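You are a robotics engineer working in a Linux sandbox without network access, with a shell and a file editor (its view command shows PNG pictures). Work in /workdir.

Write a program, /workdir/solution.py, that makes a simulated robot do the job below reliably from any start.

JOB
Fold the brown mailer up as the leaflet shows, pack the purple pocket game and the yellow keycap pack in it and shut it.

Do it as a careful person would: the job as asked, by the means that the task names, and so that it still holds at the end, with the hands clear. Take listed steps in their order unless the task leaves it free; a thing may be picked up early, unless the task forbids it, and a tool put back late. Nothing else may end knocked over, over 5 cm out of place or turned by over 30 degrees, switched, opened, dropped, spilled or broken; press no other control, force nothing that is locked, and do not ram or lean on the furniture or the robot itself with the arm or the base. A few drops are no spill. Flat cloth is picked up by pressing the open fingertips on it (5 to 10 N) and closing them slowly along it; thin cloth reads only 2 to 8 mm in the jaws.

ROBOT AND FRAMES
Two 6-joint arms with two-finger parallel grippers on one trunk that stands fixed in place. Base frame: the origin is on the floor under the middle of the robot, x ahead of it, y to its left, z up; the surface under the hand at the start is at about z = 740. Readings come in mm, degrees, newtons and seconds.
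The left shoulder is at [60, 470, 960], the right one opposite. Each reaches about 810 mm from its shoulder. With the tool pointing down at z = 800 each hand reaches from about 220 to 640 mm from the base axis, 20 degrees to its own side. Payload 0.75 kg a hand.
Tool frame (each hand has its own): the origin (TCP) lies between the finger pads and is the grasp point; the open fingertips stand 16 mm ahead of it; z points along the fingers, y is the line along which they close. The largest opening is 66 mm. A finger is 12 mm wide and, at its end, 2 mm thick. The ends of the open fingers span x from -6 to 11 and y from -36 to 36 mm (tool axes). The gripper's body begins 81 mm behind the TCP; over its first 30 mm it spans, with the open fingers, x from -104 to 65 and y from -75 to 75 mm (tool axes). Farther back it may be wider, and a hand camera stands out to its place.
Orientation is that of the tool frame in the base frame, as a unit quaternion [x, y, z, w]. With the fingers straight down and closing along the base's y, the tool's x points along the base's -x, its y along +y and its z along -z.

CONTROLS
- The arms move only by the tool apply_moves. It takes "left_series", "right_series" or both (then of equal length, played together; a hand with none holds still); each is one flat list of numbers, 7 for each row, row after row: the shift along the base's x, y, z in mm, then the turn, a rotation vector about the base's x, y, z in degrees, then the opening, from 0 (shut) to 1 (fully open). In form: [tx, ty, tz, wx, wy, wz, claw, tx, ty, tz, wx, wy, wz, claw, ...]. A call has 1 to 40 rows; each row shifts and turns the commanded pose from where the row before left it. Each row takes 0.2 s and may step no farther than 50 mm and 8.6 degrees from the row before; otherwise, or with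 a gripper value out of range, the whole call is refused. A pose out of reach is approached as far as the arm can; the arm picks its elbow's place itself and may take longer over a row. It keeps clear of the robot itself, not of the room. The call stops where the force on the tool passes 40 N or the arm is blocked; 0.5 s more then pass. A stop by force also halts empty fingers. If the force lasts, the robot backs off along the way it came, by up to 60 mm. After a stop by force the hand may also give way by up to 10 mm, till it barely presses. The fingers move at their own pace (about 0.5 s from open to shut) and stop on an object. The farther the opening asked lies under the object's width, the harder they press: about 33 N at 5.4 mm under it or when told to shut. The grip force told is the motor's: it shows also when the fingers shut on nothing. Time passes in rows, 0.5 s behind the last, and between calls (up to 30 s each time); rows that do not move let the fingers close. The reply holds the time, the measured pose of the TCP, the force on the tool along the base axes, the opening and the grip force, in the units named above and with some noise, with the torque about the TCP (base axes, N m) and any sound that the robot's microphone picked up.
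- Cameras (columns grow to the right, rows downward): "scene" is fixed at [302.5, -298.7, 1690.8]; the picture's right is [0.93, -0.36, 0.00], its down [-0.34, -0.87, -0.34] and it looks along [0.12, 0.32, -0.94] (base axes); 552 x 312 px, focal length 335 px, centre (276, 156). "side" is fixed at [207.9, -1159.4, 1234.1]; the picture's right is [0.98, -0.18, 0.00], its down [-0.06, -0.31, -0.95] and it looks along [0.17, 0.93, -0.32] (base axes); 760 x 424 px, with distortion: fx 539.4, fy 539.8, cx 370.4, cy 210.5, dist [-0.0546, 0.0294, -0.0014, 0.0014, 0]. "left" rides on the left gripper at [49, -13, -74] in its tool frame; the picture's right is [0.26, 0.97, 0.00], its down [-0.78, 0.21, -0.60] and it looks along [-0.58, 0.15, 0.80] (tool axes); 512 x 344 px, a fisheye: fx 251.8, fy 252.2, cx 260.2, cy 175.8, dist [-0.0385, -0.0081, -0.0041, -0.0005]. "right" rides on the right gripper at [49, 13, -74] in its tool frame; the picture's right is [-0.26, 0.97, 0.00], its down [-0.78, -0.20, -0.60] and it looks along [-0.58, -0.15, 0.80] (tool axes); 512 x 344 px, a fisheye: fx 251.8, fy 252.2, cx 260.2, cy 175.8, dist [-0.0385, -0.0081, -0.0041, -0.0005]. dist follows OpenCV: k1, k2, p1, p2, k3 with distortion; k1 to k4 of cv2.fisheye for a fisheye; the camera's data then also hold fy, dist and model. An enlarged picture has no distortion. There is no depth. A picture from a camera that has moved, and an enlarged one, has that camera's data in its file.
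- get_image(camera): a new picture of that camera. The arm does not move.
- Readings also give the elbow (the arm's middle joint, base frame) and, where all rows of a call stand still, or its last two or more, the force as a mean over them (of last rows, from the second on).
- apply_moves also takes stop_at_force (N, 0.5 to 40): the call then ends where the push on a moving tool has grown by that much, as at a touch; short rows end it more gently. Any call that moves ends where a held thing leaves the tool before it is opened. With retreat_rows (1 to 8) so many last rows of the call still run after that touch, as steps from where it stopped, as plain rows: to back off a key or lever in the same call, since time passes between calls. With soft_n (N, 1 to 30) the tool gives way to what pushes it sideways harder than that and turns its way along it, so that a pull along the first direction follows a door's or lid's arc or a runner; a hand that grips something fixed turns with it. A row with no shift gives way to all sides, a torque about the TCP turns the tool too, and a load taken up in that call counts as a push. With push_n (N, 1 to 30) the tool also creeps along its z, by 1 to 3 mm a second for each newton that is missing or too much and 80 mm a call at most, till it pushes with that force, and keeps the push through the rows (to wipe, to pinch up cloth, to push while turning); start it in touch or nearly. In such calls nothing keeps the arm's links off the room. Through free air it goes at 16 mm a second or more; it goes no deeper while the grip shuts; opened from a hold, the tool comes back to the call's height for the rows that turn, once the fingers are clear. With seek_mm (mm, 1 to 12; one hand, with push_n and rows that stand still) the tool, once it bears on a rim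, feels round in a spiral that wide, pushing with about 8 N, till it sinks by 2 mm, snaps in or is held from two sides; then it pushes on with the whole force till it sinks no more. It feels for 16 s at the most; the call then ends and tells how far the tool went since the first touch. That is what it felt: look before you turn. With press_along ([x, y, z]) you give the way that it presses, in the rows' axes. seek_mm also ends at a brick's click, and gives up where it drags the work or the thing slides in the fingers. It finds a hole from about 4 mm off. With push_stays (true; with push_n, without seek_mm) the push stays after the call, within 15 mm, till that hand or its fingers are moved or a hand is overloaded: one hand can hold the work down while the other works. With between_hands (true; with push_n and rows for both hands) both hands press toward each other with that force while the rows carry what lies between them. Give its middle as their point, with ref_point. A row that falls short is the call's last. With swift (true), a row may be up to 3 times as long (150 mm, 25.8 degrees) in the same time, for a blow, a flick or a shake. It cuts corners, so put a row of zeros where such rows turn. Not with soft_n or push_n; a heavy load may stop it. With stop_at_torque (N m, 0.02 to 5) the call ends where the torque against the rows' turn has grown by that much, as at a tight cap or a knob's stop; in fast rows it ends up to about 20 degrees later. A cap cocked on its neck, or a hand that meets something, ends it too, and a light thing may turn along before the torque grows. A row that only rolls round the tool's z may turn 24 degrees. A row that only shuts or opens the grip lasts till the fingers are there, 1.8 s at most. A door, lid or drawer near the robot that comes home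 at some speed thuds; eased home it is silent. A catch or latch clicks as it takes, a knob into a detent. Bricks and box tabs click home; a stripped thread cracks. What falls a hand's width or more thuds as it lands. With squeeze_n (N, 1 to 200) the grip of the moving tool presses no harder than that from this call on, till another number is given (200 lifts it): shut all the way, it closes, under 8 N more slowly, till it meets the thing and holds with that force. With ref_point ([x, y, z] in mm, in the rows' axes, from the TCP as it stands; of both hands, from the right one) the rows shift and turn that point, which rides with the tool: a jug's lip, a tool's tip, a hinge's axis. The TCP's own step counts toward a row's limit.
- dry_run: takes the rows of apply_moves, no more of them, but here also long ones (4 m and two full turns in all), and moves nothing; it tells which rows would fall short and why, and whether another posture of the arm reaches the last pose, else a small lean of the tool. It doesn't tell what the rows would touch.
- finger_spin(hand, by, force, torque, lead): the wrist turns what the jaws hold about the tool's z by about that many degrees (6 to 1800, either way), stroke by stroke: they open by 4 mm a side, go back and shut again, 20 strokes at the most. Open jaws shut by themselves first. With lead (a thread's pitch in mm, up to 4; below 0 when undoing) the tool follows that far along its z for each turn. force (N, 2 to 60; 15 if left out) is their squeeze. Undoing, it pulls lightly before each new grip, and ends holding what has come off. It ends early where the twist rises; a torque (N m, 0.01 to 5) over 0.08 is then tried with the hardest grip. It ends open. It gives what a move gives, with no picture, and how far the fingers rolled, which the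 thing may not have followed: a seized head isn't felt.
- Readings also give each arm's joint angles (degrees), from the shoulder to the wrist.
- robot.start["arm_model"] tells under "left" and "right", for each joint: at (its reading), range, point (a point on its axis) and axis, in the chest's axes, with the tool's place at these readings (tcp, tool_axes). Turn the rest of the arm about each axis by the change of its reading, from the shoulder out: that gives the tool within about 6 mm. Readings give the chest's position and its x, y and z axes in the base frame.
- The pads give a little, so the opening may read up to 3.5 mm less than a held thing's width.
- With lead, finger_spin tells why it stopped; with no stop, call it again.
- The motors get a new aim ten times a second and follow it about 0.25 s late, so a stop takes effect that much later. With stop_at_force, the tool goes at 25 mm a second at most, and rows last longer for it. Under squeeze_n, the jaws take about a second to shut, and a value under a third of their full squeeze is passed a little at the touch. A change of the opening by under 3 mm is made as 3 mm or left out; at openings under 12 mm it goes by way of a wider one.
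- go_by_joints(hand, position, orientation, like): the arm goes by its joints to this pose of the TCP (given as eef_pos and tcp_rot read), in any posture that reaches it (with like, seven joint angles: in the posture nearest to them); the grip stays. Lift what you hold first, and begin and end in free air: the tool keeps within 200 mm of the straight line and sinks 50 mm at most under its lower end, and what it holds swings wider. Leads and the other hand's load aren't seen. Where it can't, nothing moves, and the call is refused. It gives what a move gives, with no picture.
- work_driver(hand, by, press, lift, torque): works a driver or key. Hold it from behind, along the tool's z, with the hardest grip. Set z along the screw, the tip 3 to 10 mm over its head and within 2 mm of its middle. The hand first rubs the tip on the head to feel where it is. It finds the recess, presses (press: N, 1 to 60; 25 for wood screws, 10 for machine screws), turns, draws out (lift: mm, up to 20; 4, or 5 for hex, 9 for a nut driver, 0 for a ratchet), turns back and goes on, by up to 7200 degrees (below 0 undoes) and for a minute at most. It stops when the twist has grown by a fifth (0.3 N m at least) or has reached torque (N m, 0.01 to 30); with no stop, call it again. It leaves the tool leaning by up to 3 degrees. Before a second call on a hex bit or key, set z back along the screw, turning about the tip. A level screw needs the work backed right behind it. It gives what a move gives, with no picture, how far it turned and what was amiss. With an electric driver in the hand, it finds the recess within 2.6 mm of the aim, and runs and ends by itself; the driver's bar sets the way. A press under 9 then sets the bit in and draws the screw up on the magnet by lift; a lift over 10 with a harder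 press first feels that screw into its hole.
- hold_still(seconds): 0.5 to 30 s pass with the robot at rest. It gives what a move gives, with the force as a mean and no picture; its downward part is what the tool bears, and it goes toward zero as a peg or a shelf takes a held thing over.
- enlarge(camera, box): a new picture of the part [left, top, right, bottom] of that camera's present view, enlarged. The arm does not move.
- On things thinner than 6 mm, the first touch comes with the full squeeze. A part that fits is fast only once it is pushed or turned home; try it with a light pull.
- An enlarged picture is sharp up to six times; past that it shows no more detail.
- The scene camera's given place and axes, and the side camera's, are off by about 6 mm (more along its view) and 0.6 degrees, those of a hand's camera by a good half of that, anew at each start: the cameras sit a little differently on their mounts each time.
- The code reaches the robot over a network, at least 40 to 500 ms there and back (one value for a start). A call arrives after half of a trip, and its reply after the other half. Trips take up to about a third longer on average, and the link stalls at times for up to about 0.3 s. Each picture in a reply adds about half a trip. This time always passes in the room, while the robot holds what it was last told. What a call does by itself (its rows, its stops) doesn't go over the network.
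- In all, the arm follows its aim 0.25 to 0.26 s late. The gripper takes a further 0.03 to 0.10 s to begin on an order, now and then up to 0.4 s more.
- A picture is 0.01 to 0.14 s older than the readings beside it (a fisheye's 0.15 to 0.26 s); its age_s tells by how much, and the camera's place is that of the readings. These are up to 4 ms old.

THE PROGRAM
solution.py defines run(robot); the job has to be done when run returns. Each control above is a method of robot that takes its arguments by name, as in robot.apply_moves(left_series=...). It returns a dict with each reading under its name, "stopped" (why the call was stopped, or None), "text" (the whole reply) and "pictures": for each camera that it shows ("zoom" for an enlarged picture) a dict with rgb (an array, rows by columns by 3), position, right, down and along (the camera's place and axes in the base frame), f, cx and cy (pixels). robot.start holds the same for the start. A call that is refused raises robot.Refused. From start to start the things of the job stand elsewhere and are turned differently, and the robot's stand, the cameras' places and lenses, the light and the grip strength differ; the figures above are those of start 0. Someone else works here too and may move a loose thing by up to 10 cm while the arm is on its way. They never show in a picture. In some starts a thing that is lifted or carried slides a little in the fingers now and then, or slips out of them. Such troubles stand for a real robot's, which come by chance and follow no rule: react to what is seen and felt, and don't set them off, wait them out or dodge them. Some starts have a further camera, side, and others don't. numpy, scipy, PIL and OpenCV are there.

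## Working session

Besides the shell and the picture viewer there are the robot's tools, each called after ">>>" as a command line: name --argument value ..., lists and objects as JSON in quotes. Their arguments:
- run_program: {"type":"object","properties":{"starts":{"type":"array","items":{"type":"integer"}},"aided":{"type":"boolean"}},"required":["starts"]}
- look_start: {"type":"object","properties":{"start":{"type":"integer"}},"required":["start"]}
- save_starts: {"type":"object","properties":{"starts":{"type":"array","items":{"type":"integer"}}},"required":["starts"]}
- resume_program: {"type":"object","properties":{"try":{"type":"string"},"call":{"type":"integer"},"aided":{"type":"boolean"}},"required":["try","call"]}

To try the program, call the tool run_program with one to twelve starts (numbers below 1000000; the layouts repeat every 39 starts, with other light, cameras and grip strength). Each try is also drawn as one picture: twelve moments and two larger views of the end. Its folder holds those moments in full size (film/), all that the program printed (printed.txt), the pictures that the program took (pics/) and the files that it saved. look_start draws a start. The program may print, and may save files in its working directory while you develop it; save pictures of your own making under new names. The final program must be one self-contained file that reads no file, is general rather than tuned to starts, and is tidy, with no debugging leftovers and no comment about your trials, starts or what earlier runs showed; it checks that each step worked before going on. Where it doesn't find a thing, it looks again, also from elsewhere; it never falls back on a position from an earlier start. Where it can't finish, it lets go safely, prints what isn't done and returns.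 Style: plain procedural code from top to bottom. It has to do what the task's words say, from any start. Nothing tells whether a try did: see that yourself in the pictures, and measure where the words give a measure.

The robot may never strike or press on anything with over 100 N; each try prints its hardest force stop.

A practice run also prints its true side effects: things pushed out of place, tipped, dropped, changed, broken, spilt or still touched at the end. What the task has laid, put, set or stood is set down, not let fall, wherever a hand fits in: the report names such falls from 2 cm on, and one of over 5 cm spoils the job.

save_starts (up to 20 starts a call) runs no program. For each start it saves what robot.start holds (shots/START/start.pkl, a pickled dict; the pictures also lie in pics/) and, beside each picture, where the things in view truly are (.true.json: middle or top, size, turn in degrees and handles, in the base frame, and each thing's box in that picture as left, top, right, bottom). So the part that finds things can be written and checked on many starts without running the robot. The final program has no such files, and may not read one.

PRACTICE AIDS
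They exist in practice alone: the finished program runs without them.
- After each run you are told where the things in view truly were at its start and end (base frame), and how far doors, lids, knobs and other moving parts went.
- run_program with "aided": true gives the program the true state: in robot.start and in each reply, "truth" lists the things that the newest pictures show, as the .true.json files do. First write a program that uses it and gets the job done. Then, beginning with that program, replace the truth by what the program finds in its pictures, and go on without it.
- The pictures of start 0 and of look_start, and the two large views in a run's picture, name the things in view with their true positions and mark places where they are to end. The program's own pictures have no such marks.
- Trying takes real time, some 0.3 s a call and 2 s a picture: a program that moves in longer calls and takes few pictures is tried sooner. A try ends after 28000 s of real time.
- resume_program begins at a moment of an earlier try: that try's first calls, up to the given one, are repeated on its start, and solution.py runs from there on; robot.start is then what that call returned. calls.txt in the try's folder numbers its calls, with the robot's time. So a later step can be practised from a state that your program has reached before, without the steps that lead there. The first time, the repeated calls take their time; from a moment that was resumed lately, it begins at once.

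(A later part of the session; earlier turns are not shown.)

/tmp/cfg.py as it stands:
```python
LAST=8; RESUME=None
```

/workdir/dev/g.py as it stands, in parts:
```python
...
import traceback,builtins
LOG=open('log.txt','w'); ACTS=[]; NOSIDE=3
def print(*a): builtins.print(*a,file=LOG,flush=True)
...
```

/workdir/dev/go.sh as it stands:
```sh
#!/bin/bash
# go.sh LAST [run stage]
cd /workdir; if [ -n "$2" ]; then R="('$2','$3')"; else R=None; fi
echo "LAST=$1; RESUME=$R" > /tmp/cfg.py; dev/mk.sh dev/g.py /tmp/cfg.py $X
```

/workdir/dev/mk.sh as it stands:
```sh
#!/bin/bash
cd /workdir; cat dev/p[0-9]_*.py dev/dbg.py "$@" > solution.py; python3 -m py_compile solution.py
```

>>> run_program --starts '[1003,2417,3880,5126,7741,12058,23391,48215,90472,314159]'

```text
start 1003: the program ran to its end; ended at 1012 s after 420 calls; force stops 0; side effects: none; picture: runs/092_start1003/film.png
truly, at the start (base frame, mm): brown mailer middle [349.0, -7.0, 741.0], turned -113.0 degrees; purple pocket game middle [422.0, 313.0, 748.0], turned -124.0 degrees; brown mailer inside top [353.0, -9.0, 743.0], turned -113.0 degrees; yellow keycap pack middle [417.0, -337.0, 748.0], turned 78.0 degrees; brown mailer right back ear middle [382.0, -133.0, 741.0], turned to 0.0 degrees (shut 90.0, open 0.0); brown mailer right inner wall middle [281.0, -168.0, 741.0], turned to 0.0 degrees (shut 90.0, open 0.0); brown mailer right wall top middle [293.0, -140.0, 741.0], turned to 0.0 degrees (shut 90.0, open 0.0); brown mailer right lid wing middle [461.0, -156.0, 741.0], turned to 0.0 degrees (shut 90.0, open 0.0); brown mailer right outer wall middle [305.0, -110.0, 741.0], turned to -0.0 degrees (shut 90.0, open 0.0); brown mailer back wall middle [424.0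, -39.0, 741.0], turned to -0.0 degrees (shut 90.0, open 0.0); brown mailer lid middle [497.0, -70.0, 741.0], turned to -0.0 degrees (shut 90.0, open 0.0); brown mailer right front ear middle [236.0, -71.0, 741.0], turned to -0.0 degrees (shut 90.0, open 0.0); brown mailer left front ear middle [317.0, 119.0, 741.0], turned to -0.0 degrees (shut 90.0, open 0.0); brown mailer tuck flap middle [566.0, -100.0, 741.0], turned to -0.0 degrees (shut 90.0, open 0.0); brown mailer front wall middle [275.0, 24.0, 741.0], turned to 0.0 degrees (shut 90.0, open 0.0); brown mailer left outer wall middle [393.0, 96.0, 741.0], turned to -0.0 degrees (shut 90.0, open 0.0)
truly, at the end (base frame, mm): brown mailer middle [388.0, -8.0, 741.0], turned -91.0 degrees; purple pocket game middle [393.0, -8.0, 751.0], turned -91.0 degrees; brown mailer inside top [392.0, -8.0, 743.0], turned -91.0 degrees; yellow keycap pack middle [393.0, -10.0, 768.0], turned -91.0 degrees; brown mailer right wall top middle [387.0, -88.0, 798.0], turned to 93.8 degrees (shut 90.0, open 0.0); brown mailer right front ear middle [357.0, -88.0, 769.0], turned to 89.5 degrees (shut 90.0, open 0.0); brown mailer left wall top middle [389.0, 72.0, 798.0], turned to 94.3 degrees (shut 90.0, open 0.0); brown mailer right outer wall middle [387.0, -92.0, 770.0], turned to 89.5 degrees (shut 90.0, open 0.0); brown mailer right inner wall middle [387.0, -85.0, 770.0], turned to 85.5 degrees (shut 90.0, open 0.0); brown mailer right lid wing middle [388.0, -80.0, 775.0], turned to 91.2 degrees (shut 90.0, open 0.0); brown mailer left front ear middle [359.0, 72.0, 769.0], turned to 89.5 degrees (shut 90.0, open 0.0); brown mailer right back ear middle [416.0, -89.0, 768.0], turned to 89.5 degrees (shut 90.0, open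 0.0); brown mailer left outer wall middle [389.0, 75.0, 770.0], turned to 89.5 degrees (shut 90.0, open 0.0); brown mailer left inner wall middle [389.0, 68.0, 770.0], turned to 85.0 degrees (shut 90.0, open 0.0); brown mailer left lid wing middle [390.0, 63.0, 776.0], turned to 93.2 degrees (shut 90.0, open 0.0); brown mailer left back ear middle [418.0, 72.0, 768.0], turned to 89.5 degrees (shut 90.0, open 0.0)
truly, parts that move: brown mailer right back ear turns from 90 (shut) to 0 (open) degrees: 0 at the start, -35.1 to 157.7 on the way, 89.5 at the end; brown mailer right inner wall turns from 90 (shut) to 0 (open) degrees: 0 at the start, 0 to 109.4 on the way, 85.5 at the end; brown mailer right wall top turns from 90 (shut) to 0 (open) degrees: 0 at the start, -0.3 to 99 on the way, 93.8 at the end; brown mailer right lid wing turns from 90 (shut) to 0 (open) degrees: 0 at the start, -6.6 to 157.6 on the way, 91.2 at the end; brown mailer right outer wall turns from 90 (shut) to 0 (open) degrees: -0 at the start, -0.6 to 90.5 on the way, 89.5 at the end; brown mailer back wall turns from 90 (shut) to 0 (open) degrees: -0 at the start, -0.1 to 150.5 on the way, 91.1 at the end; brown mailer lid turns from 90 (shut) to 0 (open) degrees: -0 at the start, -2.6 to 91.5 on the way, 91.5 at the end; brown mailer right front ear turns from 90 (shut) to 0 (open) degrees: -0 at the start, -30.4 to 160.6 on the way, 89.5 at the end

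start 2417: the program ran to its end; ended at 124 s after 69 calls; force stops 0; side effects: none; picture: runs/092_start2417/film.png
truly, at the start (base frame, mm): brown mailer middle [298.0, -70.0, 741.0], turned -121.0 degrees; purple pocket game middle [279.0, 311.0, 748.0], turned 155.0 degrees; brown mailer inside top [302.0, -73.0, 743.0], turned -121.0 degrees; yellow keycap pack middle [304.0, -342.0, 748.0], turned -166.0 degrees; brown mailer right lid wing middle [389.0, -233.0, 741.0], turned to 0.0 degrees (shut 90.0, open 0.0); brown mailer right back ear middle [314.0, -200.0, 741.0], turned to 0.0 degrees (shut 90.0, open 0.0); brown mailer lid middle [436.0, -153.0, 741.0], turned to -0.0 degrees (shut 90.0, open 0.0); brown mailer back wall middle [368.0, -112.0, 741.0], turned to -0.0 degrees (shut 90.0, open 0.0); brown mailer tuck flap middle [501.0, -192.0, 741.0], turned to -0.0 degrees (shut 90.0, open 0.0); brown mailer right outer wall middle [241.0, -166.0, 741.0], turned to -0.0 degrees (shut 90.0, open 0.0); brown mailer right wall top middle [224.0, -194.0, 741.0], turned to 0.0 degrees (shut 90.0, open 0.0); brown mailer right inner wall middle [208.0, -221.0, 741.0], turned to 0.0 degrees (shut 90.0, open 0.0); brown mailer left lid wing middle [484.0, -74.0, 741.0], turned to 0.0 degrees (shut 90.0, open 0.0); brown mailer left back ear middle [420.0, -23.0, 741.0], turned to 0.0 degrees (shut 90.0, open 0.0); brown mailer left inner wall middle [389.0, 80.0, 741.0], turned to 0.0 degrees (shut 90.0, open 0.0); brown mailer left wall top middle [373.0, 53.0, 741.0], turned to 0.0 degrees (shut 90.0, open 0.0)
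truly, at the end (base frame, mm): brown mailer middle [298.0, -70.0, 741.0], turned -121.0 degrees; purple pocket game middle [376.0, 424.0, 748.0], turned 90.0 degrees; brown mailer inside top [302.0, -73.0, 743.0], turned -121.0 degrees; yellow keycap pack middle [242.0, -385.0, 748.0], turned -171.0 degrees; brown mailer right back ear middle [314.0, -200.0, 741.0], turned to 0.0 degrees (shut 90.0, open 0.0); brown mailer right lid wing middle [389.0, -233.0, 741.0], turned to 0.0 degrees (shut 90.0, open 0.0); brown mailer left inner wall middle [389.0, 80.0, 741.0], turned to 0.0 degrees (shut 90.0, open 0.0); brown mailer right inner wall middle [208.0, -221.0, 741.0], turned to 0.0 degrees (shut 90.0, open 0.0); brown mailer right wall top middle [224.0, -194.0, 741.0], turned to 0.0 degrees (shut 90.0, open 0.0); brown mailer right outer wall middle [241.0, -166.0, 741.0], turned to -0.0 degrees (shut 90.0, open 0.0); brown mailer left front ear middle [283.0, 59.0, 741.0], turned to -0.0 degrees (shut 90.0, open 0.0); brown mailer left wall top middle [373.0, 53.0, 741.0], turned to 0.0 degrees (shut 90.0, open 0.0); brown mailer lid middle [436.0, -153.0, 741.0], turned to -0.0 degrees (shut 90.0, open 0.0); brown mailer back wall middle [368.0, -112.0, 741.0], turned to -0.0 degrees (shut 90.0, open 0.0); brown mailer left outer wall middle [356.0, 26.0, 741.0], turned to -0.0 degrees (shut 90.0, open 0.0); brown mailer tuck flap middle [501.0, -192.0, 741.0], turned to -0.0 degrees (shut 90.0, open 0.0)
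truly, parts that move: brown mailer right lid wing turns from 90 (shut) to 0 (open) degrees: 0 at the start, 0 to 0 on the way, 0 at the end; brown mailer right back ear turns from 90 (shut) to 0 (open) degrees: 0 at the start, 0 to 0 on the way, 0 at the end; brown mailer lid turns from 90 (shut) to 0 (open) degrees: -0 at the start, -0 to -0 on the way, -0 at the end; brown mailer back wall turns from 90 (shut) to 0 (open) degrees: -0 at the start, -0 to -0 on the way, -0 at the end; brown mailer tuck flap turns from 90 (shut) to 0 (open) degrees: -0 at the start, -0 to -0 on the way, -0 at the end; brown mailer right outer wall turns from 90 (shut) to 0 (open) degrees: -0 at the start, -0 to -0 on the way, -0 at the end; brown mailer right wall top turns from 90 (shut) to 0 (open) degrees: 0 at the start, 0 to 0 on the way, 0 at the end; brown mailer right inner wall turns from 90 (shut) to 0 (open) degrees: 0 at the start, 0 to 0 on the way, 0 at the end
Stopped: the keycap pack could not be picked up
Not done: making room, laying the mailer out, raising the back wall, setting both walls upright, folding the ears, folding the sides, packing, folding the flap and the wings, shutting the lid

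start 3880: the program ran to its end; ended at 1039 s after 400 calls; force stops 1, the hardest at 44 N; side effects: none; picture: runs/092_start3880/film.png
truly, at the start (base frame, mm): brown mailer middle [241.0, -157.0, 741.0], turned -102.0 degrees; purple pocket game middle [337.0, 144.0, 748.0], turned 171.0 degrees; brown mailer inside top [245.0, -158.0, 743.0], turned -102.0 degrees; yellow keycap pack middle [312.0, -432.0, 748.0], turned 98.0 degrees; brown mailer left wall top middle [269.0, -16.0, 741.0], turned to 0.0 degrees (shut 90.0, open 0.0); brown mailer left outer wall middle [263.0, -48.0, 741.0], turned to -0.0 degrees (shut 90.0, open 0.0); brown mailer left inner wall middle [276.0, 14.0, 741.0], turned to 0.0 degrees (shut 90.0, open 0.0); brown mailer left back ear middle [339.0, -73.0, 741.0], turned to 0.0 degrees (shut 90.0, open 0.0); brown mailer left front ear middle [183.0, -41.0, 741.0], turned to -0.0 degrees (shut 90.0, open 0.0); brown mailer left lid wing middle [417.0, -99.0, 741.0], turned to 0.0 degrees (shut 90.0, open 0.0); brown mailer back wall middle [320.0, -174.0, 741.0], turned to -0.0 degrees (shut 90.0, open 0.0); brown mailer front wall middle [162.0, -141.0, 741.0], turned to 0.0 degrees (shut 90.0, open 0.0); brown mailer lid middle [398.0, -189.0, 741.0], turned to -0.0 degrees (shut 90.0, open 0.0); brown mailer right inner wall middle [206.0, -329.0, 741.0], turned to 0.0 degrees (shut 90.0, open 0.0); brown mailer right back ear middle [298.0, -274.0, 741.0], turned to 0.0 degrees (shut 90.0, open 0.0); brown mailer right outer wall middle [218.0, -267.0, 741.0], turned to -0.0 degrees (shut 90.0, open 0.0)
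truly, at the end (base frame, mm): brown mailer middle [388.0, 6.0, 741.0], turned -91.0 degrees; purple pocket game middle [392.0, 6.0, 751.0], turned -91.0 degrees; brown mailer inside top [392.0, 6.0, 743.0], turned -91.0 degrees; yellow keycap pack middle [393.0, 8.0, 768.0], turned -91.0 degrees; brown mailer left wall top middle [389.0, 86.0, 798.0], turned to 93.8 degrees (shut 90.0, open 0.0); brown mailer right wall top middle [386.0, -75.0, 798.0], turned to 93.8 degrees (shut 90.0, open 0.0); brown mailer left front ear middle [359.0, 86.0, 769.0], turned to 89.4 degrees (shut 90.0, open 0.0); brown mailer left outer wall middle [389.0, 89.0, 770.0], turned to 89.5 degrees (shut 90.0, open 0.0); brown mailer right front ear middle [356.0, -74.0, 769.0], turned to 89.4 degrees (shut 90.0, open 0.0); brown mailer right outer wall middle [386.0, -78.0, 770.0], turned to 89.5 degrees (shut 90.0, open 0.0); brown mailer left inner wall middle [389.0, 82.0, 770.0], turned to 85.4 degrees (shut 90.0, open 0.0); brown mailer left lid wing middle [390.0, 77.0, 775.0], turned to 92.5 degrees (shut 90.0, open 0.0); brown mailer right inner wall middle [386.0, -71.0, 770.0], turned to 85.4 degrees (shut 90.0, open 0.0); brown mailer right lid wing middle [387.0, -65.0, 775.0], turned to 94.0 degrees (shut 90.0, open 0.0); brown mailer left back ear middle [418.0, 85.0, 768.0], turned to 89.5 degrees (shut 90.0, open 0.0); brown mailer right back ear middle [415.0, -75.0, 768.0], turned to 89.5 degrees (shut 90.0, open 0.0)
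truly, parts that move: brown mailer left wall top turns from 90 (shut) to 0 (open) degrees: 0 at the start, -0.4 to 98.9 on the way, 93.8 at the end; brown mailer left outer wall turns from 90 (shut) to 0 (open) degrees: -0 at the start, -0.2 to 90.5 on the way, 89.5 at the end; brown mailer left inner wall turns from 90 (shut) to 0 (open) degrees: 0 at the start, 0 to 100 on the way, 85.4 at the end; brown mailer left back ear turns from 90 (shut) to 0 (open) degrees: 0 at the start, -42.2 to 161.5 on the way, 89.5 at the end; brown mailer left front ear turns from 90 (shut) to 0 (open) degrees: -0 at the start, -30.2 to 158 on the way, 89.4 at the end; brown mailer left lid wing turns from 90 (shut) to 0 (open) degrees: 0 at the start, 0 to 159 on the way, 92.5 at the end; brown mailer back wall turns from 90 (shut) to 0 (open) degrees: -0 at the start, -0.1 to 152.6 on the way, 91.2 at the end; brown mailer front wall turns from 90 (shut) to 0 (open) degrees: 0 at the start, 0 to 149.3 on the way, 89.3 at the end

start 5126: the program ran to its end; ended at 992 s after 416 calls; force stops 0; side effects: none; picture: runs/092_start5126/film.png
truly, at the start (base frame, mm): brown mailer middle [382.0, -112.0, 741.0], turned -91.0 degrees; purple pocket game middle [358.0, 224.0, 748.0], turned -67.0 degrees; brown mailer inside top [386.0, -112.0, 743.0], turned -91.0 degrees; yellow keycap pack middle [408.0, -389.0, 748.0], turned 98.0 degrees; brown mailer right outer wall middle [379.0, -224.0, 741.0], turned to -0.0 degrees (shut 90.0, open 0.0); brown mailer right wall top middle [379.0, -256.0, 741.0], turned to 0.0 degrees (shut 90.0, open 0.0); brown mailer right front ear middle [300.0, -213.0, 741.0], turned to -0.0 degrees (shut 90.0, open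 0.0); brown mailer right inner wall middle [378.0, -287.0, 741.0], turned to 0.0 degrees (shut 90.0, open 0.0); brown mailer right back ear middle [459.0, -216.0, 741.0], turned to 0.0 degrees (shut 90.0, open 0.0); brown mailer front wall middle [301.0, -110.0, 741.0], turned to 0.0 degrees (shut 90.0, open 0.0); brown mailer back wall middle [463.0, -114.0, 741.0], turned to -0.0 degrees (shut 90.0, open 0.0); brown mailer left front ear middle [304.0, -7.0, 741.0], turned to -0.0 degrees (shut 90.0, open 0.0); brown mailer right lid wing middle [541.0, -208.0, 741.0], turned to 0.0 degrees (shut 90.0, open 0.0); brown mailer left inner wall middle [386.0, 63.0, 741.0], turned to 0.0 degrees (shut 90.0, open 0.0); brown mailer left wall top middle [385.0, 32.0, 741.0], turned to 0.0 degrees (shut 90.0, open 0.0); brown mailer left outer wall middle [384.0, 0.0, 741.0], turned to -0.0 degrees (shut 90.0, open 0.0)
truly, at the end (base frame, mm): brown mailer middle [390.0, -5.0, 741.0], turned -94.0 degrees; purple pocket game middle [394.0, -7.0, 751.0], turned 85.0 degrees; brown mailer inside top [394.0, -6.0, 743.0], turned -94.0 degrees; yellow keycap pack middle [395.0, -6.0, 768.0], turned -94.0 degrees; brown mailer right wall top middle [384.0, -85.0, 798.0], turned to 94.1 degrees (shut 90.0, open 0.0); brown mailer left wall top middle [395.0, 75.0, 798.0], turned to 93.4 degrees (shut 90.0, open 0.0); brown mailer right outer wall middle [384.0, -89.0, 770.0], turned to 89.5 degrees (shut 90.0, open 0.0); brown mailer right front ear middle [354.0, -83.0, 769.0], turned to 89.5 degrees (shut 90.0, open 0.0); brown mailer left front ear middle [366.0, 77.0, 769.0], turned to 89.5 degrees (shut 90.0, open 0.0); brown mailer right inner wall middle [384.0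, -81.0, 770.0], turned to 85.2 degrees (shut 90.0, open 0.0); brown mailer right lid wing middle [385.0, -76.0, 775.0], turned to 92.5 degrees (shut 90.0, open 0.0); brown mailer left outer wall middle [396.0, 78.0, 770.0], turned to 89.5 degrees (shut 90.0, open 0.0); brown mailer right back ear middle [413.0, -87.0, 768.0], turned to 89.5 degrees (shut 90.0, open 0.0); brown mailer left inner wall middle [395.0, 71.0, 770.0], turned to 85.9 degrees (shut 90.0, open 0.0); brown mailer left lid wing middle [396.0, 65.0, 776.0], turned to 94.0 degrees (shut 90.0, open 0.0); brown mailer left back ear middle [424.0, 73.0, 768.0], turned to 89.5 degrees (shut 90.0, open 0.0)
truly, parts that move: brown mailer right outer wall turns from 90 (shut) to 0 (open) degrees: -0 at the start, -0.2 to 90.5 on the way, 89.5 at the end; brown mailer right wall top turns from 90 (shut) to 0 (open) degrees: 0 at the start, -0.5 to 98.8 on the way, 94.1 at the end; brown mailer right front ear turns from 90 (shut) to 0 (open) degrees: -0 at the start, -29.6 to 160.2 on the way, 89.5 at the end; brown mailer right inner wall turns from 90 (shut) to 0 (open) degrees: 0 at the start, 0 to 107.6 on the way, 85.2 at the end; brown mailer right back ear turns from 90 (shut) to 0 (open) degrees: 0 at the start, -34.2 to 159.6 on the way, 89.5 at the end; brown mailer front wall turns from 90 (shut) to 0 (open) degrees: 0 at the start, 0 to 149.2 on the way, 89.3 at the end; brown mailer back wall turns from 90 (shut) to 0 (open) degrees: -0 at the start, -0.1 to 150.2 on the way, 91.1 at the end; brown mailer left front ear turns from 90 (shut) to 0 (open) degrees: -0 at the start, -29.6 to 159.6 on the way, 89.5 at the end

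start 7741: the program ran to its end; ended at 1045 s after 437 calls; force stops 1, the hardest at 44 N; side effects: none; picture: runs/092_start7741/film.png
truly, at the start (base frame, mm): brown mailer middle [241.0, -157.0, 741.0], turned -102.0 degrees; purple pocket game middle [337.0, 144.0, 748.0], turned 171.0 degrees; brown mailer inside top [245.0, -158.0, 743.0], turned -102.0 degrees; yellow keycap pack middle [312.0, -432.0, 748.0], turned 98.0 degrees; brown mailer left wall top middle [269.0, -16.0, 741.0], turned to 0.0 degrees (shut 90.0, open 0.0); brown mailer left inner wall middle [276.0, 14.0, 741.0], turned to 0.0 degrees (shut 90.0, open 0.0); brown mailer left outer wall middle [263.0, -48.0, 741.0], turned to -0.0 degrees (shut 90.0, open 0.0); brown mailer left back ear middle [339.0, -73.0, 741.0], turned to 0.0 degrees (shut 90.0, open 0.0); brown mailer left front ear middle [183.0, -41.0, 741.0], turned to -0.0 degrees (shut 90.0, open 0.0); brown mailer right inner wall middle [206.0, -329.0, 741.0], turned to 0.0 degrees (shut 90.0, open 0.0); brown mailer left lid wing middle [417.0, -99.0, 741.0], turned to 0.0 degrees (shut 90.0, open 0.0); brown mailer right wall top middle [212.0, -298.0, 741.0], turned to 0.0 degrees (shut 90.0, open 0.0); brown mailer back wall middle [320.0, -174.0, 741.0], turned to -0.0 degrees (shut 90.0, open 0.0); brown mailer right back ear middle [298.0, -274.0, 741.0], turned to 0.0 degrees (shut 90.0, open 0.0); brown mailer front wall middle [162.0, -141.0, 741.0], turned to 0.0 degrees (shut 90.0, open 0.0); brown mailer right outer wall middle [218.0, -267.0, 741.0], turned to -0.0 degrees (shut 90.0, open 0.0)
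truly, at the end (base frame, mm): brown mailer middle [384.0, -8.0, 741.0], turned -93.0 degrees; purple pocket game middle [386.0, -7.0, 751.0], turned -93.0 degrees; brown mailer inside top [388.0, -8.0, 743.0], turned -93.0 degrees; yellow keycap pack middle [388.0, -9.0, 768.0], turned -93.0 degrees; brown mailer right wall top middle [380.0, -88.0, 798.0], turned to 94.2 degrees (shut 90.0, open 0.0); brown mailer right outer wall middle [380.0, -91.0, 770.0], turned to 89.5 degrees (shut 90.0, open 0.0); brown mailer left wall top middle [389.0, 72.0, 798.0], turned to 93.4 degrees (shut 90.0, open 0.0); brown mailer right lid wing middle [381.0, -80.0, 775.0], turned to 88.9 degrees (shut 90.0, open 0.0); brown mailer right inner wall middle [380.0, -84.0, 770.0], turned to 85.1 degrees (shut 90.0, open 0.0); brown mailer right back ear middle [409.0, -89.0, 768.0], turned to 89.5 degrees (shut 90.0, open 0.0); brown mailer left front ear middle [359.0, 74.0, 769.0], turned to 89.4 degrees (shut 90.0, open 0.0); brown mailer left outer wall middle [389.0, 76.0, 770.0], turned to 89.5 degrees (shut 90.0, open 0.0); brown mailer left inner wall middle [389.0, 69.0, 770.0], turned to 85.9 degrees (shut 90.0, open 0.0); brown mailer left lid wing middle [389.0, 64.0, 775.0], turned to 91.8 degrees (shut 90.0, open 0.0); brown mailer left back ear middle [418.0, 71.0, 768.0], turned to 89.5 degrees (shut 90.0, open 0.0); brown mailer lid middle [385.0, -8.0, 796.0], turned to 91.4 degrees (shut 90.0, open 0.0)
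truly, parts that move: brown mailer left wall top turns from 90 (shut) to 0 (open) degrees: 0 at the start, -0.4 to 98.7 on the way, 93.4 at the end; brown mailer left inner wall turns from 90 (shut) to 0 (open) degrees: 0 at the start, 0 to 100.7 on the way, 85.9 at the end; brown mailer left outer wall turns from 90 (shut) to 0 (open) degrees: -0 at the start, -2.1 to 90.5 on the way, 89.5 at the end; brown mailer left back ear turns from 90 (shut) to 0 (open) degrees: 0 at the start, -50.4 to 158.5 on the way, 89.5 at the end; brown mailer left front ear turns from 90 (shut) to 0 (open) degrees: -0 at the start, -29.6 to 162.1 on the way, 89.4 at the end; brown mailer right inner wall turns from 90 (shut) to 0 (open) degrees: 0 at the start, 0 to 109.4 on the way, 85.1 at the end; brown mailer left lid wing turns from 90 (shut) to 0 (open) degrees: 0 at the start, 0 to 157.1 on the way, 91.8 at the end; brown mailer right wall top turns from 90 (shut) to 0 (open) degrees: 0 at the start, -0.1 to 98.2 on the way, 94.2 at the end

start 12058: the program ran to its end; ended at 1033 s after 401 calls; force stops 0; side effects: none; picture: runs/092_start12058/film.png
truly, at the start (base frame, mm): brown mailer middle [294.0, -93.0, 741.0], turned -89.0 degrees; purple pocket game middle [379.0, 168.0, 748.0], turned 123.0 degrees; brown mailer inside top [298.0, -93.0, 743.0], turned -89.0 degrees; yellow keycap pack middle [443.0, -421.0, 748.0], turned -135.0 degrees; brown mailer left back ear middle [372.0, 12.0, 741.0], turned to 0.0 degrees (shut 90.0, open 0.0); brown mailer left wall top middle [291.0, 51.0, 741.0], turned to 0.0 degrees (shut 90.0, open 0.0); brown mailer left outer wall middle [292.0, 19.0, 741.0], turned to -0.0 degrees (shut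 90.0, open 0.0); brown mailer left inner wall middle [291.0, 82.0, 741.0], turned to 0.0 degrees (shut 90.0, open 0.0); brown mailer right back ear middle [376.0, -194.0, 741.0], turned to 0.0 degrees (shut 90.0, open 0.0); brown mailer right inner wall middle [297.0, -268.0, 741.0], turned to 0.0 degrees (shut 90.0, open 0.0); brown mailer right wall top middle [297.0, -236.0, 741.0], turned to 0.0 degrees (shut 90.0, open 0.0); brown mailer right lid wing middle [457.0, -182.0, 741.0], turned to 0.0 degrees (shut 90.0, open 0.0); brown mailer left lid wing middle [453.0, 3.0, 741.0], turned to 0.0 degrees (shut 90.0, open 0.0); brown mailer right outer wall middle [296.0, -205.0, 741.0], turned to -0.0 degrees (shut 90.0, open 0.0); brown mailer left front ear middle [212.0, 9.0, 741.0], turned to -0.0 degrees (shut 90.0, open 0.0); brown mailer back wall middle [375.0, -91.0, 741.0], turned to -0.0 degrees (shut 90.0, open 0.0)
truly, at the end (base frame, mm): brown mailer middle [394.0, -5.0, 741.0], turned -95.0 degrees; purple pocket game middle [398.0, -4.0, 751.0], turned -95.0 degrees; brown mailer inside top [398.0, -5.0, 743.0], turned -95.0 degrees; yellow keycap pack middle [399.0, -8.0, 768.0], turned -96.0 degrees; brown mailer right wall top middle [387.0, -84.0, 798.0], turned to 94.3 degrees (shut 90.0, open 0.0); brown mailer left wall top middle [402.0, 75.0, 798.0], turned to 94.8 degrees (shut 90.0, open 0.0); brown mailer right outer wall middle [387.0, -88.0, 770.0], turned to 89.5 degrees (shut 90.0, open 0.0); brown mailer right front ear middle [357.0, -82.0, 769.0], turned to 89.4 degrees (shut 90.0, open 0.0); brown mailer right inner wall middle [387.0, -81.0, 770.0], turned to 85.0 degrees (shut 90.0, open 0.0); brown mailer left front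 ear middle [372.0, 78.0, 769.0], turned to 89.5 degrees (shut 90.0, open 0.0); brown mailer right lid wing middle [389.0, -75.0, 775.0], turned to 92.9 degrees (shut 90.0, open 0.0); brown mailer right back ear middle [416.0, -87.0, 768.0], turned to 89.5 degrees (shut 90.0, open 0.0); brown mailer left outer wall middle [402.0, 79.0, 770.0], turned to 89.6 degrees (shut 90.0, open 0.0); brown mailer left inner wall middle [402.0, 72.0, 770.0], turned to 85.2 degrees (shut 90.0, open 0.0); brown mailer left lid wing middle [402.0, 68.0, 775.0], turned to 88.1 degrees (shut 90.0, open 0.0); brown mailer left back ear middle [431.0, 72.0, 768.0], turned to 89.5 degrees (shut 90.0, open 0.0)
truly, parts that move: brown mailer left back ear turns from 90 (shut) to 0 (open) degrees: 0 at the start, -42.6 to 159.2 on the way, 89.5 at the end; brown mailer left wall top turns from 90 (shut) to 0 (open) degrees: 0 at the start, -0.5 to 99 on the way, 94.8 at the end; brown mailer left outer wall turns from 90 (shut) to 0 (open) degrees: -0 at the start, -0.3 to 90.5 on the way, 89.6 at the end; brown mailer left inner wall turns from 90 (shut) to 0 (open) degrees: 0 at the start, 0 to 108.8 on the way, 85.2 at the end; brown mailer right back ear turns from 90 (shut) to 0 (open) degrees: 0 at the start, -42.6 to 160.1 on the way, 89.5 at the end; brown mailer right inner wall turns from 90 (shut) to 0 (open) degrees: 0 at the start, 0 to 106.8 on the way, 85 at the end; brown mailer right wall top turns from 90 (shut) to 0 (open) degrees: 0 at the start, -0.7 to 99.2 on the way, 94.3 at the end; brown mailer right lid wing turns from 90 (shut) to 0 (open) degrees: 0 at the start, -4.6 to 158.7 on the way, 92.9 at the end

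start 23391: the program ran to its end; ended at 1240 s after 465 calls; force stops 0; side effects: none; picture: runs/092_start23391/film.png
truly, at the start (base frame, mm): brown mailer middle [270.0, 18.0, 741.0], turned -126.0 degrees; purple pocket game middle [347.0, 372.0, 748.0], turned -112.0 degrees; brown mailer inside top [274.0, 15.0, 743.0], turned -126.0 degrees; yellow keycap pack middle [388.0, -258.0, 748.0], turned 165.0 degrees; brown mailer right lid wing middle [347.0, -152.0, 741.0], turned to 0.0 degrees (shut 90.0, open 0.0); brown mailer right back ear middle [275.0, -112.0, 741.0], turned to 0.0 degrees (shut 90.0, open 0.0); brown mailer lid middle [401.0, -76.0, 741.0], turned to -0.0 degrees (shut 90.0, open 0.0); brown mailer back wall middle [336.0, -30.0, 741.0], turned to -0.0 degrees (shut 90.0, open 0.0); brown mailer left inner wall middle [373.0, 160.0, 741.0], turned to 0.0 degrees (shut 90.0, open 0.0); brown mailer right outer wall middle [205.0, -73.0, 741.0], turned to -0.0 degrees (shut 90.0, open 0.0); brown mailer tuck flap middle [462.0, -120.0, 741.0], turned to -0.0 degrees (shut 90.0, open 0.0); brown mailer left wall top middle [354.0, 134.0, 741.0], turned to 0.0 degrees (shut 90.0, open 0.0); brown mailer right wall top middle [186.0, -99.0, 741.0], turned to 0.0 degrees (shut 90.0, open 0.0); brown mailer left outer wall middle [336.0, 108.0, 741.0], turned to -0.0 degrees (shut 90.0, open 0.0); brown mailer right inner wall middle [168.0, -125.0, 741.0], turned to 0.0 degrees (shut 90.0, open 0.0); brown mailer left front ear middle [266.0, 147.0, 741.0], turned to -0.0 degrees (shut 90.0, open 0.0)
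truly, at the end (base frame, mm): brown mailer middle [408.0, 12.0, 741.0], turned -81.0 degrees; purple pocket game middle [413.0, 14.0, 751.0], turned -80.0 degrees; brown mailer inside top [412.0, 12.0, 743.0], turned -81.0 degrees; yellow keycap pack middle [414.0, 10.0, 768.0], turned 99.0 degrees; brown mailer left wall top middle [395.0, 91.0, 798.0], turned to 94.6 degrees (shut 90.0, open 0.0); brown mailer left outer wall middle [395.0, 94.0, 770.0], turned to 89.5 degrees (shut 90.0, open 0.0); brown mailer left front ear middle [366.0, 86.0, 769.0], turned to 89.5 degrees (shut 90.0, open 0.0); brown mailer left inner wall middle [396.0, 87.0, 770.0], turned to 84.7 degrees (shut 90.0, open 0.0); brown mailer left lid wing middle [398.0, 81.0, 776.0], turned to 95.9 degrees (shut 90.0, open 0.0); brown mailer left back ear middle [424.0, 96.0, 768.0], turned to 89.5 degrees (shut 90.0, open 0.0); brown mailer right wall top middle [422.0, -67.0, 798.0], turned to 93.6 degrees (shut 90.0, open 0.0); brown mailer right outer wall middle [422.0, -71.0, 770.0], turned to 89.5 degrees (shut 90.0, open 0.0); brown mailer right inner wall middle [421.0, -64.0, 770.0], turned to 85.7 degrees (shut 90.0, open 0.0); brown mailer right lid wing middle [421.0, -59.0, 775.0], turned to 91.2 degrees (shut 90.0, open 0.0); brown mailer right back ear middle [450.0, -62.0, 768.0], turned to 89.5 degrees (shut 90.0, open 0.0); brown mailer lid middle [409.0, 12.0, 796.0], turned to 91.4 degrees (shut 90.0, open 0.0)
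truly, parts that move: brown mailer right lid wing turns from 90 (shut) to 0 (open) degrees: 0 at the start, -0.9 to 156 on the way, 91.2 at the end; brown mailer right back ear turns from 90 (shut) to 0 (open) degrees: 0 at the start, -35.8 to 160.5 on the way, 89.5 at the end; brown mailer lid turns from 90 (shut) to 0 (open) degrees: -0 at the start, -1.6 to 91.4 on the way, 91.4 at the end; brown mailer back wall turns from 90 (shut) to 0 (open) degrees: -0 at the start, -0.1 to 150.7 on the way, 91.2 at the end; brown mailer left inner wall turns from 90 (shut) to 0 (open) degrees: 0 at the start, 0 to 109 on the way, 84.7 at the end; brown mailer right outer wall turns from 90 (shut) to 0 (open) degrees: -0 at the start, -0.3 to 90.6 on the way, 89.5 at the end; brown mailer tuck flap turns from 90 (shut) to 0 (open) degrees: -0 at the start, -0 to 122.4 on the way, 88.1 at the end; brown mailer left wall top turns from 90 (shut) to 0 (open) degrees: 0 at the start, -0.6 to 98.7 on the way, 94.6 at the end

start 48215: the program ran to its end; ended at 935 s after 410 calls; force stops 0; side effects: none; picture: runs/092_start48215/film.png
truly, at the start (base frame, mm): brown mailer middle [387.0, -142.0, 741.0], turned -96.0 degrees; purple pocket game middle [396.0, 164.0, 748.0], turned -105.0 degrees; brown mailer inside top [391.0, -142.0, 743.0], turned -96.0 degrees; yellow keycap pack middle [469.0, -408.0, 748.0], turned -114.0 degrees; brown mailer left inner wall middle [404.0, 33.0, 741.0], turned to 0.0 degrees (shut 90.0, open 0.0); brown mailer left wall top middle [401.0, 1.0, 741.0], turned to 0.0 degrees (shut 90.0, open 0.0); brown mailer left front ear middle [318.0, -32.0, 741.0], turned to -0.0 degrees (shut 90.0, open 0.0);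 brown mailer left outer wall middle [398.0, -30.0, 741.0], turned to -0.0 degrees (shut 90.0, open 0.0); brown mailer left back ear middle [476.0, -47.0, 741.0], turned to 0.0 degrees (shut 90.0, open 0.0); brown mailer front wall middle [307.0, -134.0, 741.0], turned to 0.0 degrees (shut 90.0, open 0.0); brown mailer right front ear middle [298.0, -236.0, 741.0], turned to -0.0 degrees (shut 90.0, open 0.0); brown mailer right outer wall middle [376.0, -253.0, 741.0], turned to -0.0 degrees (shut 90.0, open 0.0); brown mailer right wall top middle [373.0, -285.0, 741.0], turned to 0.0 degrees (shut 90.0, open 0.0); brown mailer right inner wall middle [370.0, -316.0, 741.0], turned to 0.0 degrees (shut 90.0, open 0.0); brown mailer back wall middle [468.0, -150.0, 741.0], turned to -0.0 degrees (shut 90.0, open 0.0); brown mailer right back ear middle [456.0, -252.0, 741.0], turned to 0.0 degrees (shut 90.0, open 0.0)
truly, at the end (base frame, mm): brown mailer middle [390.0, -7.0, 741.0], turned -93.0 degrees; purple pocket game middle [394.0, -6.0, 751.0], turned 87.0 degrees; brown mailer inside top [394.0, -7.0, 743.0], turned -93.0 degrees; yellow keycap pack middle [395.0, -11.0, 768.0], turned -93.0 degrees; brown mailer right wall top middle [386.0, -87.0, 798.0], turned to 94.6 degrees (shut 90.0, open 0.0); brown mailer left wall top middle [394.0, 73.0, 798.0], turned to 93.8 degrees (shut 90.0, open 0.0); brown mailer right front ear middle [356.0, -85.0, 769.0], turned to 89.5 degrees (shut 90.0, open 0.0); brown mailer right outer wall middle [386.0, -90.0, 770.0], turned to 89.5 degrees (shut 90.0, open 0.0); brown mailer right inner wall middle [386.0, -83.0, 770.0], turned to 84.6 degrees (shut 90.0, open 0.0); brown mailer right lid wing middle [387.0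, -78.0, 775.0], turned to 92.4 degrees (shut 90.0, open 0.0); brown mailer left front ear middle [364.0, 75.0, 769.0], turned to 89.4 degrees (shut 90.0, open 0.0); brown mailer right back ear middle [415.0, -88.0, 768.0], turned to 89.5 degrees (shut 90.0, open 0.0); brown mailer left outer wall middle [394.0, 77.0, 770.0], turned to 89.5 degrees (shut 90.0, open 0.0); brown mailer left inner wall middle [394.0, 70.0, 770.0], turned to 85.5 degrees (shut 90.0, open 0.0); brown mailer left lid wing middle [395.0, 64.0, 775.0], turned to 92.6 degrees (shut 90.0, open 0.0); brown mailer left back ear middle [423.0, 72.0, 768.0], turned to 89.5 degrees (shut 90.0, open 0.0)
truly, parts that move: brown mailer left inner wall turns from 90 (shut) to 0 (open) degrees: 0 at the start, 0 to 109.2 on the way, 85.5 at the end; brown mailer left wall top turns from 90 (shut) to 0 (open) degrees: 0 at the start, 0 to 98.8 on the way, 93.8 at the end; brown mailer left front ear turns from 90 (shut) to 0 (open) degrees: -0 at the start, -28.1 to 159.4 on the way, 89.4 at the end; brown mailer left outer wall turns from 90 (shut) to 0 (open) degrees: -0 at the start, -0.3 to 90.5 on the way, 89.5 at the end; brown mailer left back ear turns from 90 (shut) to 0 (open) degrees: 0 at the start, -36.7 to 161.7 on the way, 89.5 at the end; brown mailer front wall turns from 90 (shut) to 0 (open) degrees: 0 at the start, 0 to 148.8 on the way, 89.3 at the end; brown mailer right front ear turns from 90 (shut) to 0 (open) degrees: -0 at the start, -28.1 to 161.7 on the way, 89.5 at the end; brown mailer right outer wall turns from 90 (shut) to 0 (open) degrees: -0 at the start, -0.2 to 90.5 on the way, 89.5 at the end

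start 90472: the program ran to its end; ended at 981 s after 406 calls; force stops 0; side effects: none; picture: runs/092_start90472/film.png
truly, at the start (base frame, mm): brown mailer middle [316.0, -57.0, 741.0], turned -104.0 degrees; purple pocket game middle [419.0, 179.0, 748.0], turned -23.0 degrees; brown mailer inside top [320.0, -58.0, 743.0], turned -104.0 degrees; yellow keycap pack middle [363.0, -391.0, 748.0], turned -166.0 degrees; brown mailer left outer wall middle [344.0, 51.0, 741.0], turned to -0.0 degrees (shut 90.0, open 0.0); brown mailer left wall top middle [351.0, 82.0, 741.0], turned to 0.0 degrees (shut 90.0, open 0.0); brown mailer left back ear middle [418.0, 23.0, 741.0], turned to 0.0 degrees (shut 90.0, open 0.0); brown mailer left inner wall middle [359.0, 112.0, 741.0], turned to 0.0 degrees (shut 90.0, open 0.0); brown mailer left front ear middle [264.0, 62.0, 741.0], turned to -0.0 degrees (shut 90.0, open 0.0); brown mailer back wall middle [395.0, -77.0, 741.0], turned to -0.0 degrees (shut 90.0, open 0.0); brown mailer front wall middle [238.0, -37.0, 741.0], turned to 0.0 degrees (shut 90.0, open 0.0); brown mailer left lid wing middle [495.0, -7.0, 741.0], turned to 0.0 degrees (shut 90.0, open 0.0); brown mailer lid middle [472.0, -97.0, 741.0], turned to -0.0 degrees (shut 90.0, open 0.0); brown mailer right inner wall middle [273.0, -227.0, 741.0], turned to 0.0 degrees (shut 90.0, open 0.0); brown mailer right wall top middle [281.0, -197.0, 741.0], turned to 0.0 degrees (shut 90.0, open 0.0); brown mailer right back ear middle [368.0, -177.0, 741.0], turned to 0.0 degrees (shut 90.0, open 0.0)
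truly, at the end (base frame, mm): brown mailer middle [394.0, -8.0, 741.0], turned -88.0 degrees; purple pocket game middle [400.0, -6.0, 751.0], turned 91.0 degrees; brown mailer inside top [398.0, -8.0, 743.0], turned -88.0 degrees; yellow keycap pack middle [399.0, -8.0, 768.0], turned -88.0 degrees; brown mailer right wall top middle [397.0, -88.0, 798.0], turned to 93.8 degrees (shut 90.0, open 0.0); brown mailer left wall top middle [392.0, 72.0, 798.0], turned to 93.5 degrees (shut 90.0, open 0.0); brown mailer right front ear middle [367.0, -89.0, 769.0], turned to 89.4 degrees (shut 90.0, open 0.0); brown mailer right outer wall middle [397.0, -91.0, 770.0], turned to 89.5 degrees (shut 90.0, open 0.0); brown mailer right lid wing middle [398.0, -80.0, 775.0], turned to 88.9 degrees (shut 90.0, open 0.0); brown mailer right inner wall middle [397.0, -84.0, 770.0], turned to 85.5 degrees (shut 90.0, open 0.0); brown mailer left front ear middle [362.0, 71.0, 769.0], turned to 89.6 degrees (shut 90.0, open 0.0); brown mailer left outer wall middle [392.0, 76.0, 770.0], turned to 89.5 degrees (shut 90.0, open 0.0); brown mailer right back ear middle [426.0, -87.0, 768.0], turned to 89.5 degrees (shut 90.0, open 0.0); brown mailer left inner wall middle [392.0, 69.0, 770.0], turned to 85.8 degrees (shut 90.0, open 0.0); brown mailer left lid wing middle [393.0, 65.0, 775.0], turned to 88.9 degrees (shut 90.0, open 0.0); brown mailer left back ear middle [421.0, 73.0, 768.0], turned to 89.5 degrees (shut 90.0, open 0.0)
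truly, parts that move: brown mailer left outer wall turns from 90 (shut) to 0 (open) degrees: -0 at the start, -0.3 to 90.6 on the way, 89.5 at the end; brown mailer left wall top turns from 90 (shut) to 0 (open) degrees: 0 at the start, -0.4 to 98.4 on the way, 93.5 at the end; brown mailer left back ear turns from 90 (shut) to 0 (open) degrees: 0 at the start, -35.7 to 161.5 on the way, 89.5 at the end; brown mailer left inner wall turns from 90 (shut) to 0 (open) degrees: 0 at the start, 0 to 100.3 on the way, 85.8 at the end; brown mailer left front ear turns from 90 (shut) to 0 (open) degrees: -0 at the start, -29.2 to 161.8 on the way, 89.6 at the end; brown mailer back wall turns from 90 (shut) to 0 (open) degrees: -0 at the start, -0.1 to 150.7 on the way, 91.1 at the end; brown mailer front wall turns from 90 (shut) to 0 (open) degrees: 0 at the start, 0 to 149.1 on the way, 89.3 at the end; brown mailer left lid wing turns from 90 (shut) to 0 (open) degrees: 0 at the start, 0 to 151.1 on the way, 88.9 at the end

start 314159: the program ran to its end; ended at 999 s after 436 calls; force stops 0; side effects: none; picture: runs/092_start314159/film.png
truly, at the start (base frame, mm): brown mailer middle [371.0, 8.0, 741.0], turned -63.0 degrees; purple pocket game middle [398.0, 309.0, 748.0], turned -117.0 degrees; brown mailer inside top [375.0, 10.0, 743.0], turned -63.0 degrees; yellow keycap pack middle [492.0, -316.0, 748.0], turned -164.0 degrees; brown mailer left back ear middle [396.0, 136.0, 741.0], turned to 0.0 degrees (shut 90.0, open 0.0); brown mailer left wall top middle [306.0, 136.0, 741.0], turned to 0.0 degrees (shut 90.0, open 0.0); brown mailer left lid wing middle [473.0, 163.0, 741.0], turned to 0.0 degrees (shut 90.0, open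 0.0); brown mailer left outer wall middle [321.0, 108.0, 741.0], turned to -0.0 degrees (shut 90.0, open 0.0); brown mailer left inner wall middle [292.0, 164.0, 741.0], turned to 0.0 degrees (shut 90.0, open 0.0); brown mailer right front ear middle [347.0, -120.0, 741.0], turned to -0.0 degrees (shut 90.0, open 0.0); brown mailer back wall middle [444.0, 45.0, 741.0], turned to -0.0 degrees (shut 90.0, open 0.0); brown mailer right outer wall middle [422.0, -92.0, 741.0], turned to -0.0 degrees (shut 90.0, open 0.0); brown mailer lid middle [514.0, 80.0, 741.0], turned to -0.0 degrees (shut 90.0, open 0.0); brown mailer right wall top middle [437.0, -120.0, 741.0], turned to 0.0 degrees (shut 90.0, open 0.0); brown mailer front wall middle [299.0, -29.0, 741.0], turned to 0.0 degrees (shut 90.0, open 0.0); brown mailer right inner wall middle [451.0, -148.0, 741.0], turned to 0.0 degrees (shut 90.0, open 0.0)
truly, at the end (base frame, mm): brown mailer middle [397.0, -3.0, 741.0], turned -90.0 degrees; purple pocket game middle [400.0, -1.0, 751.0], turned -90.0 degrees; brown mailer inside top [401.0, -3.0, 743.0], turned -90.0 degrees; yellow keycap pack middle [402.0, -2.0, 768.0], turned 90.0 degrees; brown mailer left wall top middle [397.0, 78.0, 798.0], turned to 93.8 degrees (shut 90.0, open 0.0); brown mailer right wall top middle [397.0, -83.0, 798.0], turned to 94.0 degrees (shut 90.0, open 0.0); brown mailer left front ear middle [367.0, 78.0, 769.0], turned to 89.4 degrees (shut 90.0, open 0.0); brown mailer right front ear middle [367.0, -83.0, 769.0], turned to 89.4 degrees (shut 90.0, open 0.0); brown mailer left outer wall middle [397.0, 81.0, 770.0], turned to 89.5 degrees (shut 90.0, open 0.0); brown mailer right outer wall middle [397.0, -86.0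, 770.0], turned to 89.5 degrees (shut 90.0, open 0.0); brown mailer left inner wall middle [397.0, 74.0, 770.0], turned to 85.5 degrees (shut 90.0, open 0.0); brown mailer right inner wall middle [397.0, -79.0, 770.0], turned to 85.3 degrees (shut 90.0, open 0.0); brown mailer left lid wing middle [398.0, 68.0, 775.0], turned to 92.9 degrees (shut 90.0, open 0.0); brown mailer right lid wing middle [398.0, -74.0, 775.0], turned to 92.1 degrees (shut 90.0, open 0.0); brown mailer left back ear middle [426.0, 78.0, 768.0], turned to 89.5 degrees (shut 90.0, open 0.0); brown mailer right back ear middle [426.0, -83.0, 768.0], turned to 89.5 degrees (shut 90.0, open 0.0)
truly, parts that move: brown mailer left back ear turns from 90 (shut) to 0 (open) degrees: 0 at the start, -37.2 to 158.3 on the way, 89.5 at the end; brown mailer left wall top turns from 90 (shut) to 0 (open) degrees: 0 at the start, -0.5 to 99 on the way, 93.8 at the end; brown mailer left lid wing turns from 90 (shut) to 0 (open) degrees: 0 at the start, -6.4 to 159 on the way, 92.9 at the end; brown mailer left outer wall turns from 90 (shut) to 0 (open) degrees: -0 at the start, -0.5 to 90.5 on the way, 89.5 at the end; brown mailer left inner wall turns from 90 (shut) to 0 (open) degrees: 0 at the start, 0 to 100.8 on the way, 85.5 at the end; brown mailer right front ear turns from 90 (shut) to 0 (open) degrees: -0 at the start, -28 to 158.7 on the way, 89.4 at the end; brown mailer back wall turns from 90 (shut) to 0 (open) degrees: -0 at the start, -0.1 to 151.1 on the way, 91.1 at the end; brown mailer right outer wall turns from 90 (shut) to 0 (open) degrees: -0 at the start, -0.3 to 90.5 on the way, 89.5 at the end
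```

View /workdir/runs/092_start2417/film.png

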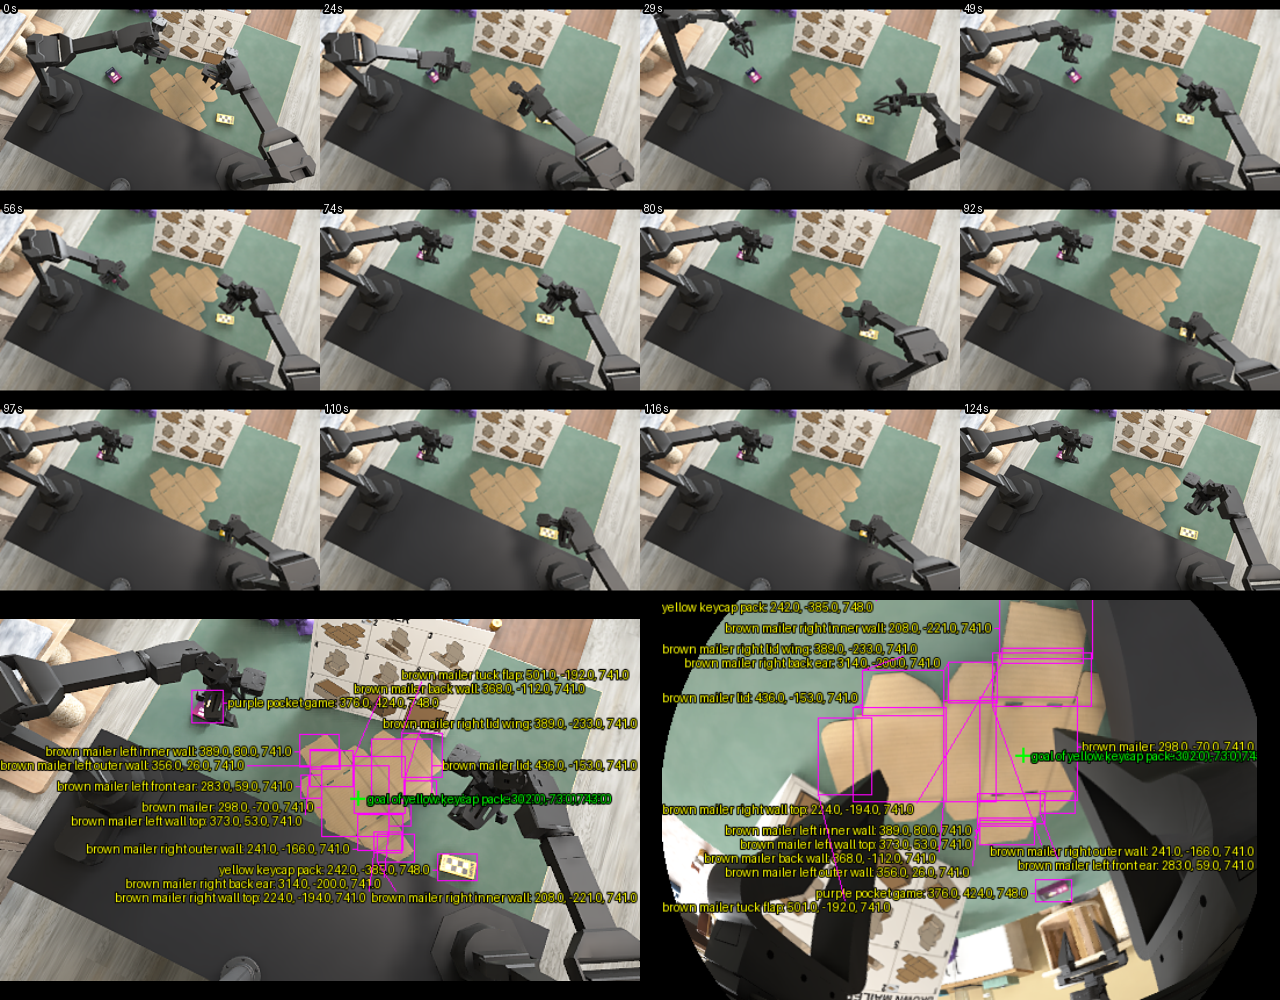

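```bash
cd /workdir/runs; cut -c1-170 092_start2417/calls.txt | tail -48; ls 092_start2417/pics | tail -30 | tr '\n' ' '; grep -n -i "stop\|force" 092_start3880/calls.txt 092_start7741/calls.txt | grep -v "left the tool" | cut -c1-250 | head
```

```text
22 52.4 s apply_moves
23 52.5 s get_image
24 52.6 s enlarge
25 52.8 s enlarge
26 55.7 s apply_moves
27 57.7 s apply_moves
28 59.6 s apply_moves
29 64.4 s apply_moves
30 66.4 s apply_moves
31 69.0 s apply_moves
32 73.6 s apply_moves
33 76.7 s apply_moves
34 76.8 s get_image
35 76.9 s enlarge
36 77.0 s enlarge
37 79.9 s apply_moves
38 81.9 s apply_moves
39 83.7 s apply_moves
40 86.7 s apply_moves
41 88.9 s apply_moves
42 89.0 s get_image
43 89.1 s enlarge
44 89.3 s enlarge
45 92.1 s apply_moves
46 92.1 s get_image
47 92.2 s enlarge
48 92.4 s enlarge
49 94.5 s apply_moves
50 95.3 s apply_moves
51 97.2 s apply_moves
52 100.2 s apply_moves
53 102.3 s apply_moves
54 102.4 s get_image
55 102.5 s enlarge
56 102.6 s enlarge
57 104.4 s apply_moves
58 105.6 s apply_moves
59 107.4 s apply_moves
60 110.4 s apply_moves
61 112.7 s apply_moves
62 112.7 s get_image
63 112.9 s enlarge
64 113.0 s enlarge
65 115.1 s apply_moves
66 116.4 s apply_moves
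67 118.2 s apply_moves
68 121.4 s apply_moves
69 123.8 s apply_moves
042_right.json 042_right.png 043_zoom.json 043_zoom.png 044_zoom.json 044_zoom.png 052_right.json 052_right.png 053_zoom.json 053_zoom.png 054_zoom.json 054_zoom.png 057_right.json 057_right.png 058_zoom.json 058_zoom.png 059_zoom.json 059_zoom.png 066_right.json 066_right.png 068_zoom.json 068_zoom.png 069_zoom.json 069_zoom.png 076_right.json 076_right.png 077_zoom.json 077_zoom.png 078_zoom.json 078_zoom.png 
```

```bash
cd /workdir/dev; sed -i 's/NOSIDE=3/NOSIDE=0/g' g.py; ./go.sh 1; grep -c . ../solution.py; cat ../runs/092_start3880/printed.txt | head -5; ls ../runs/092_start3880
```

```text
1475
calls.txt
film
film.png
pics
printed.txt
solution.py
```

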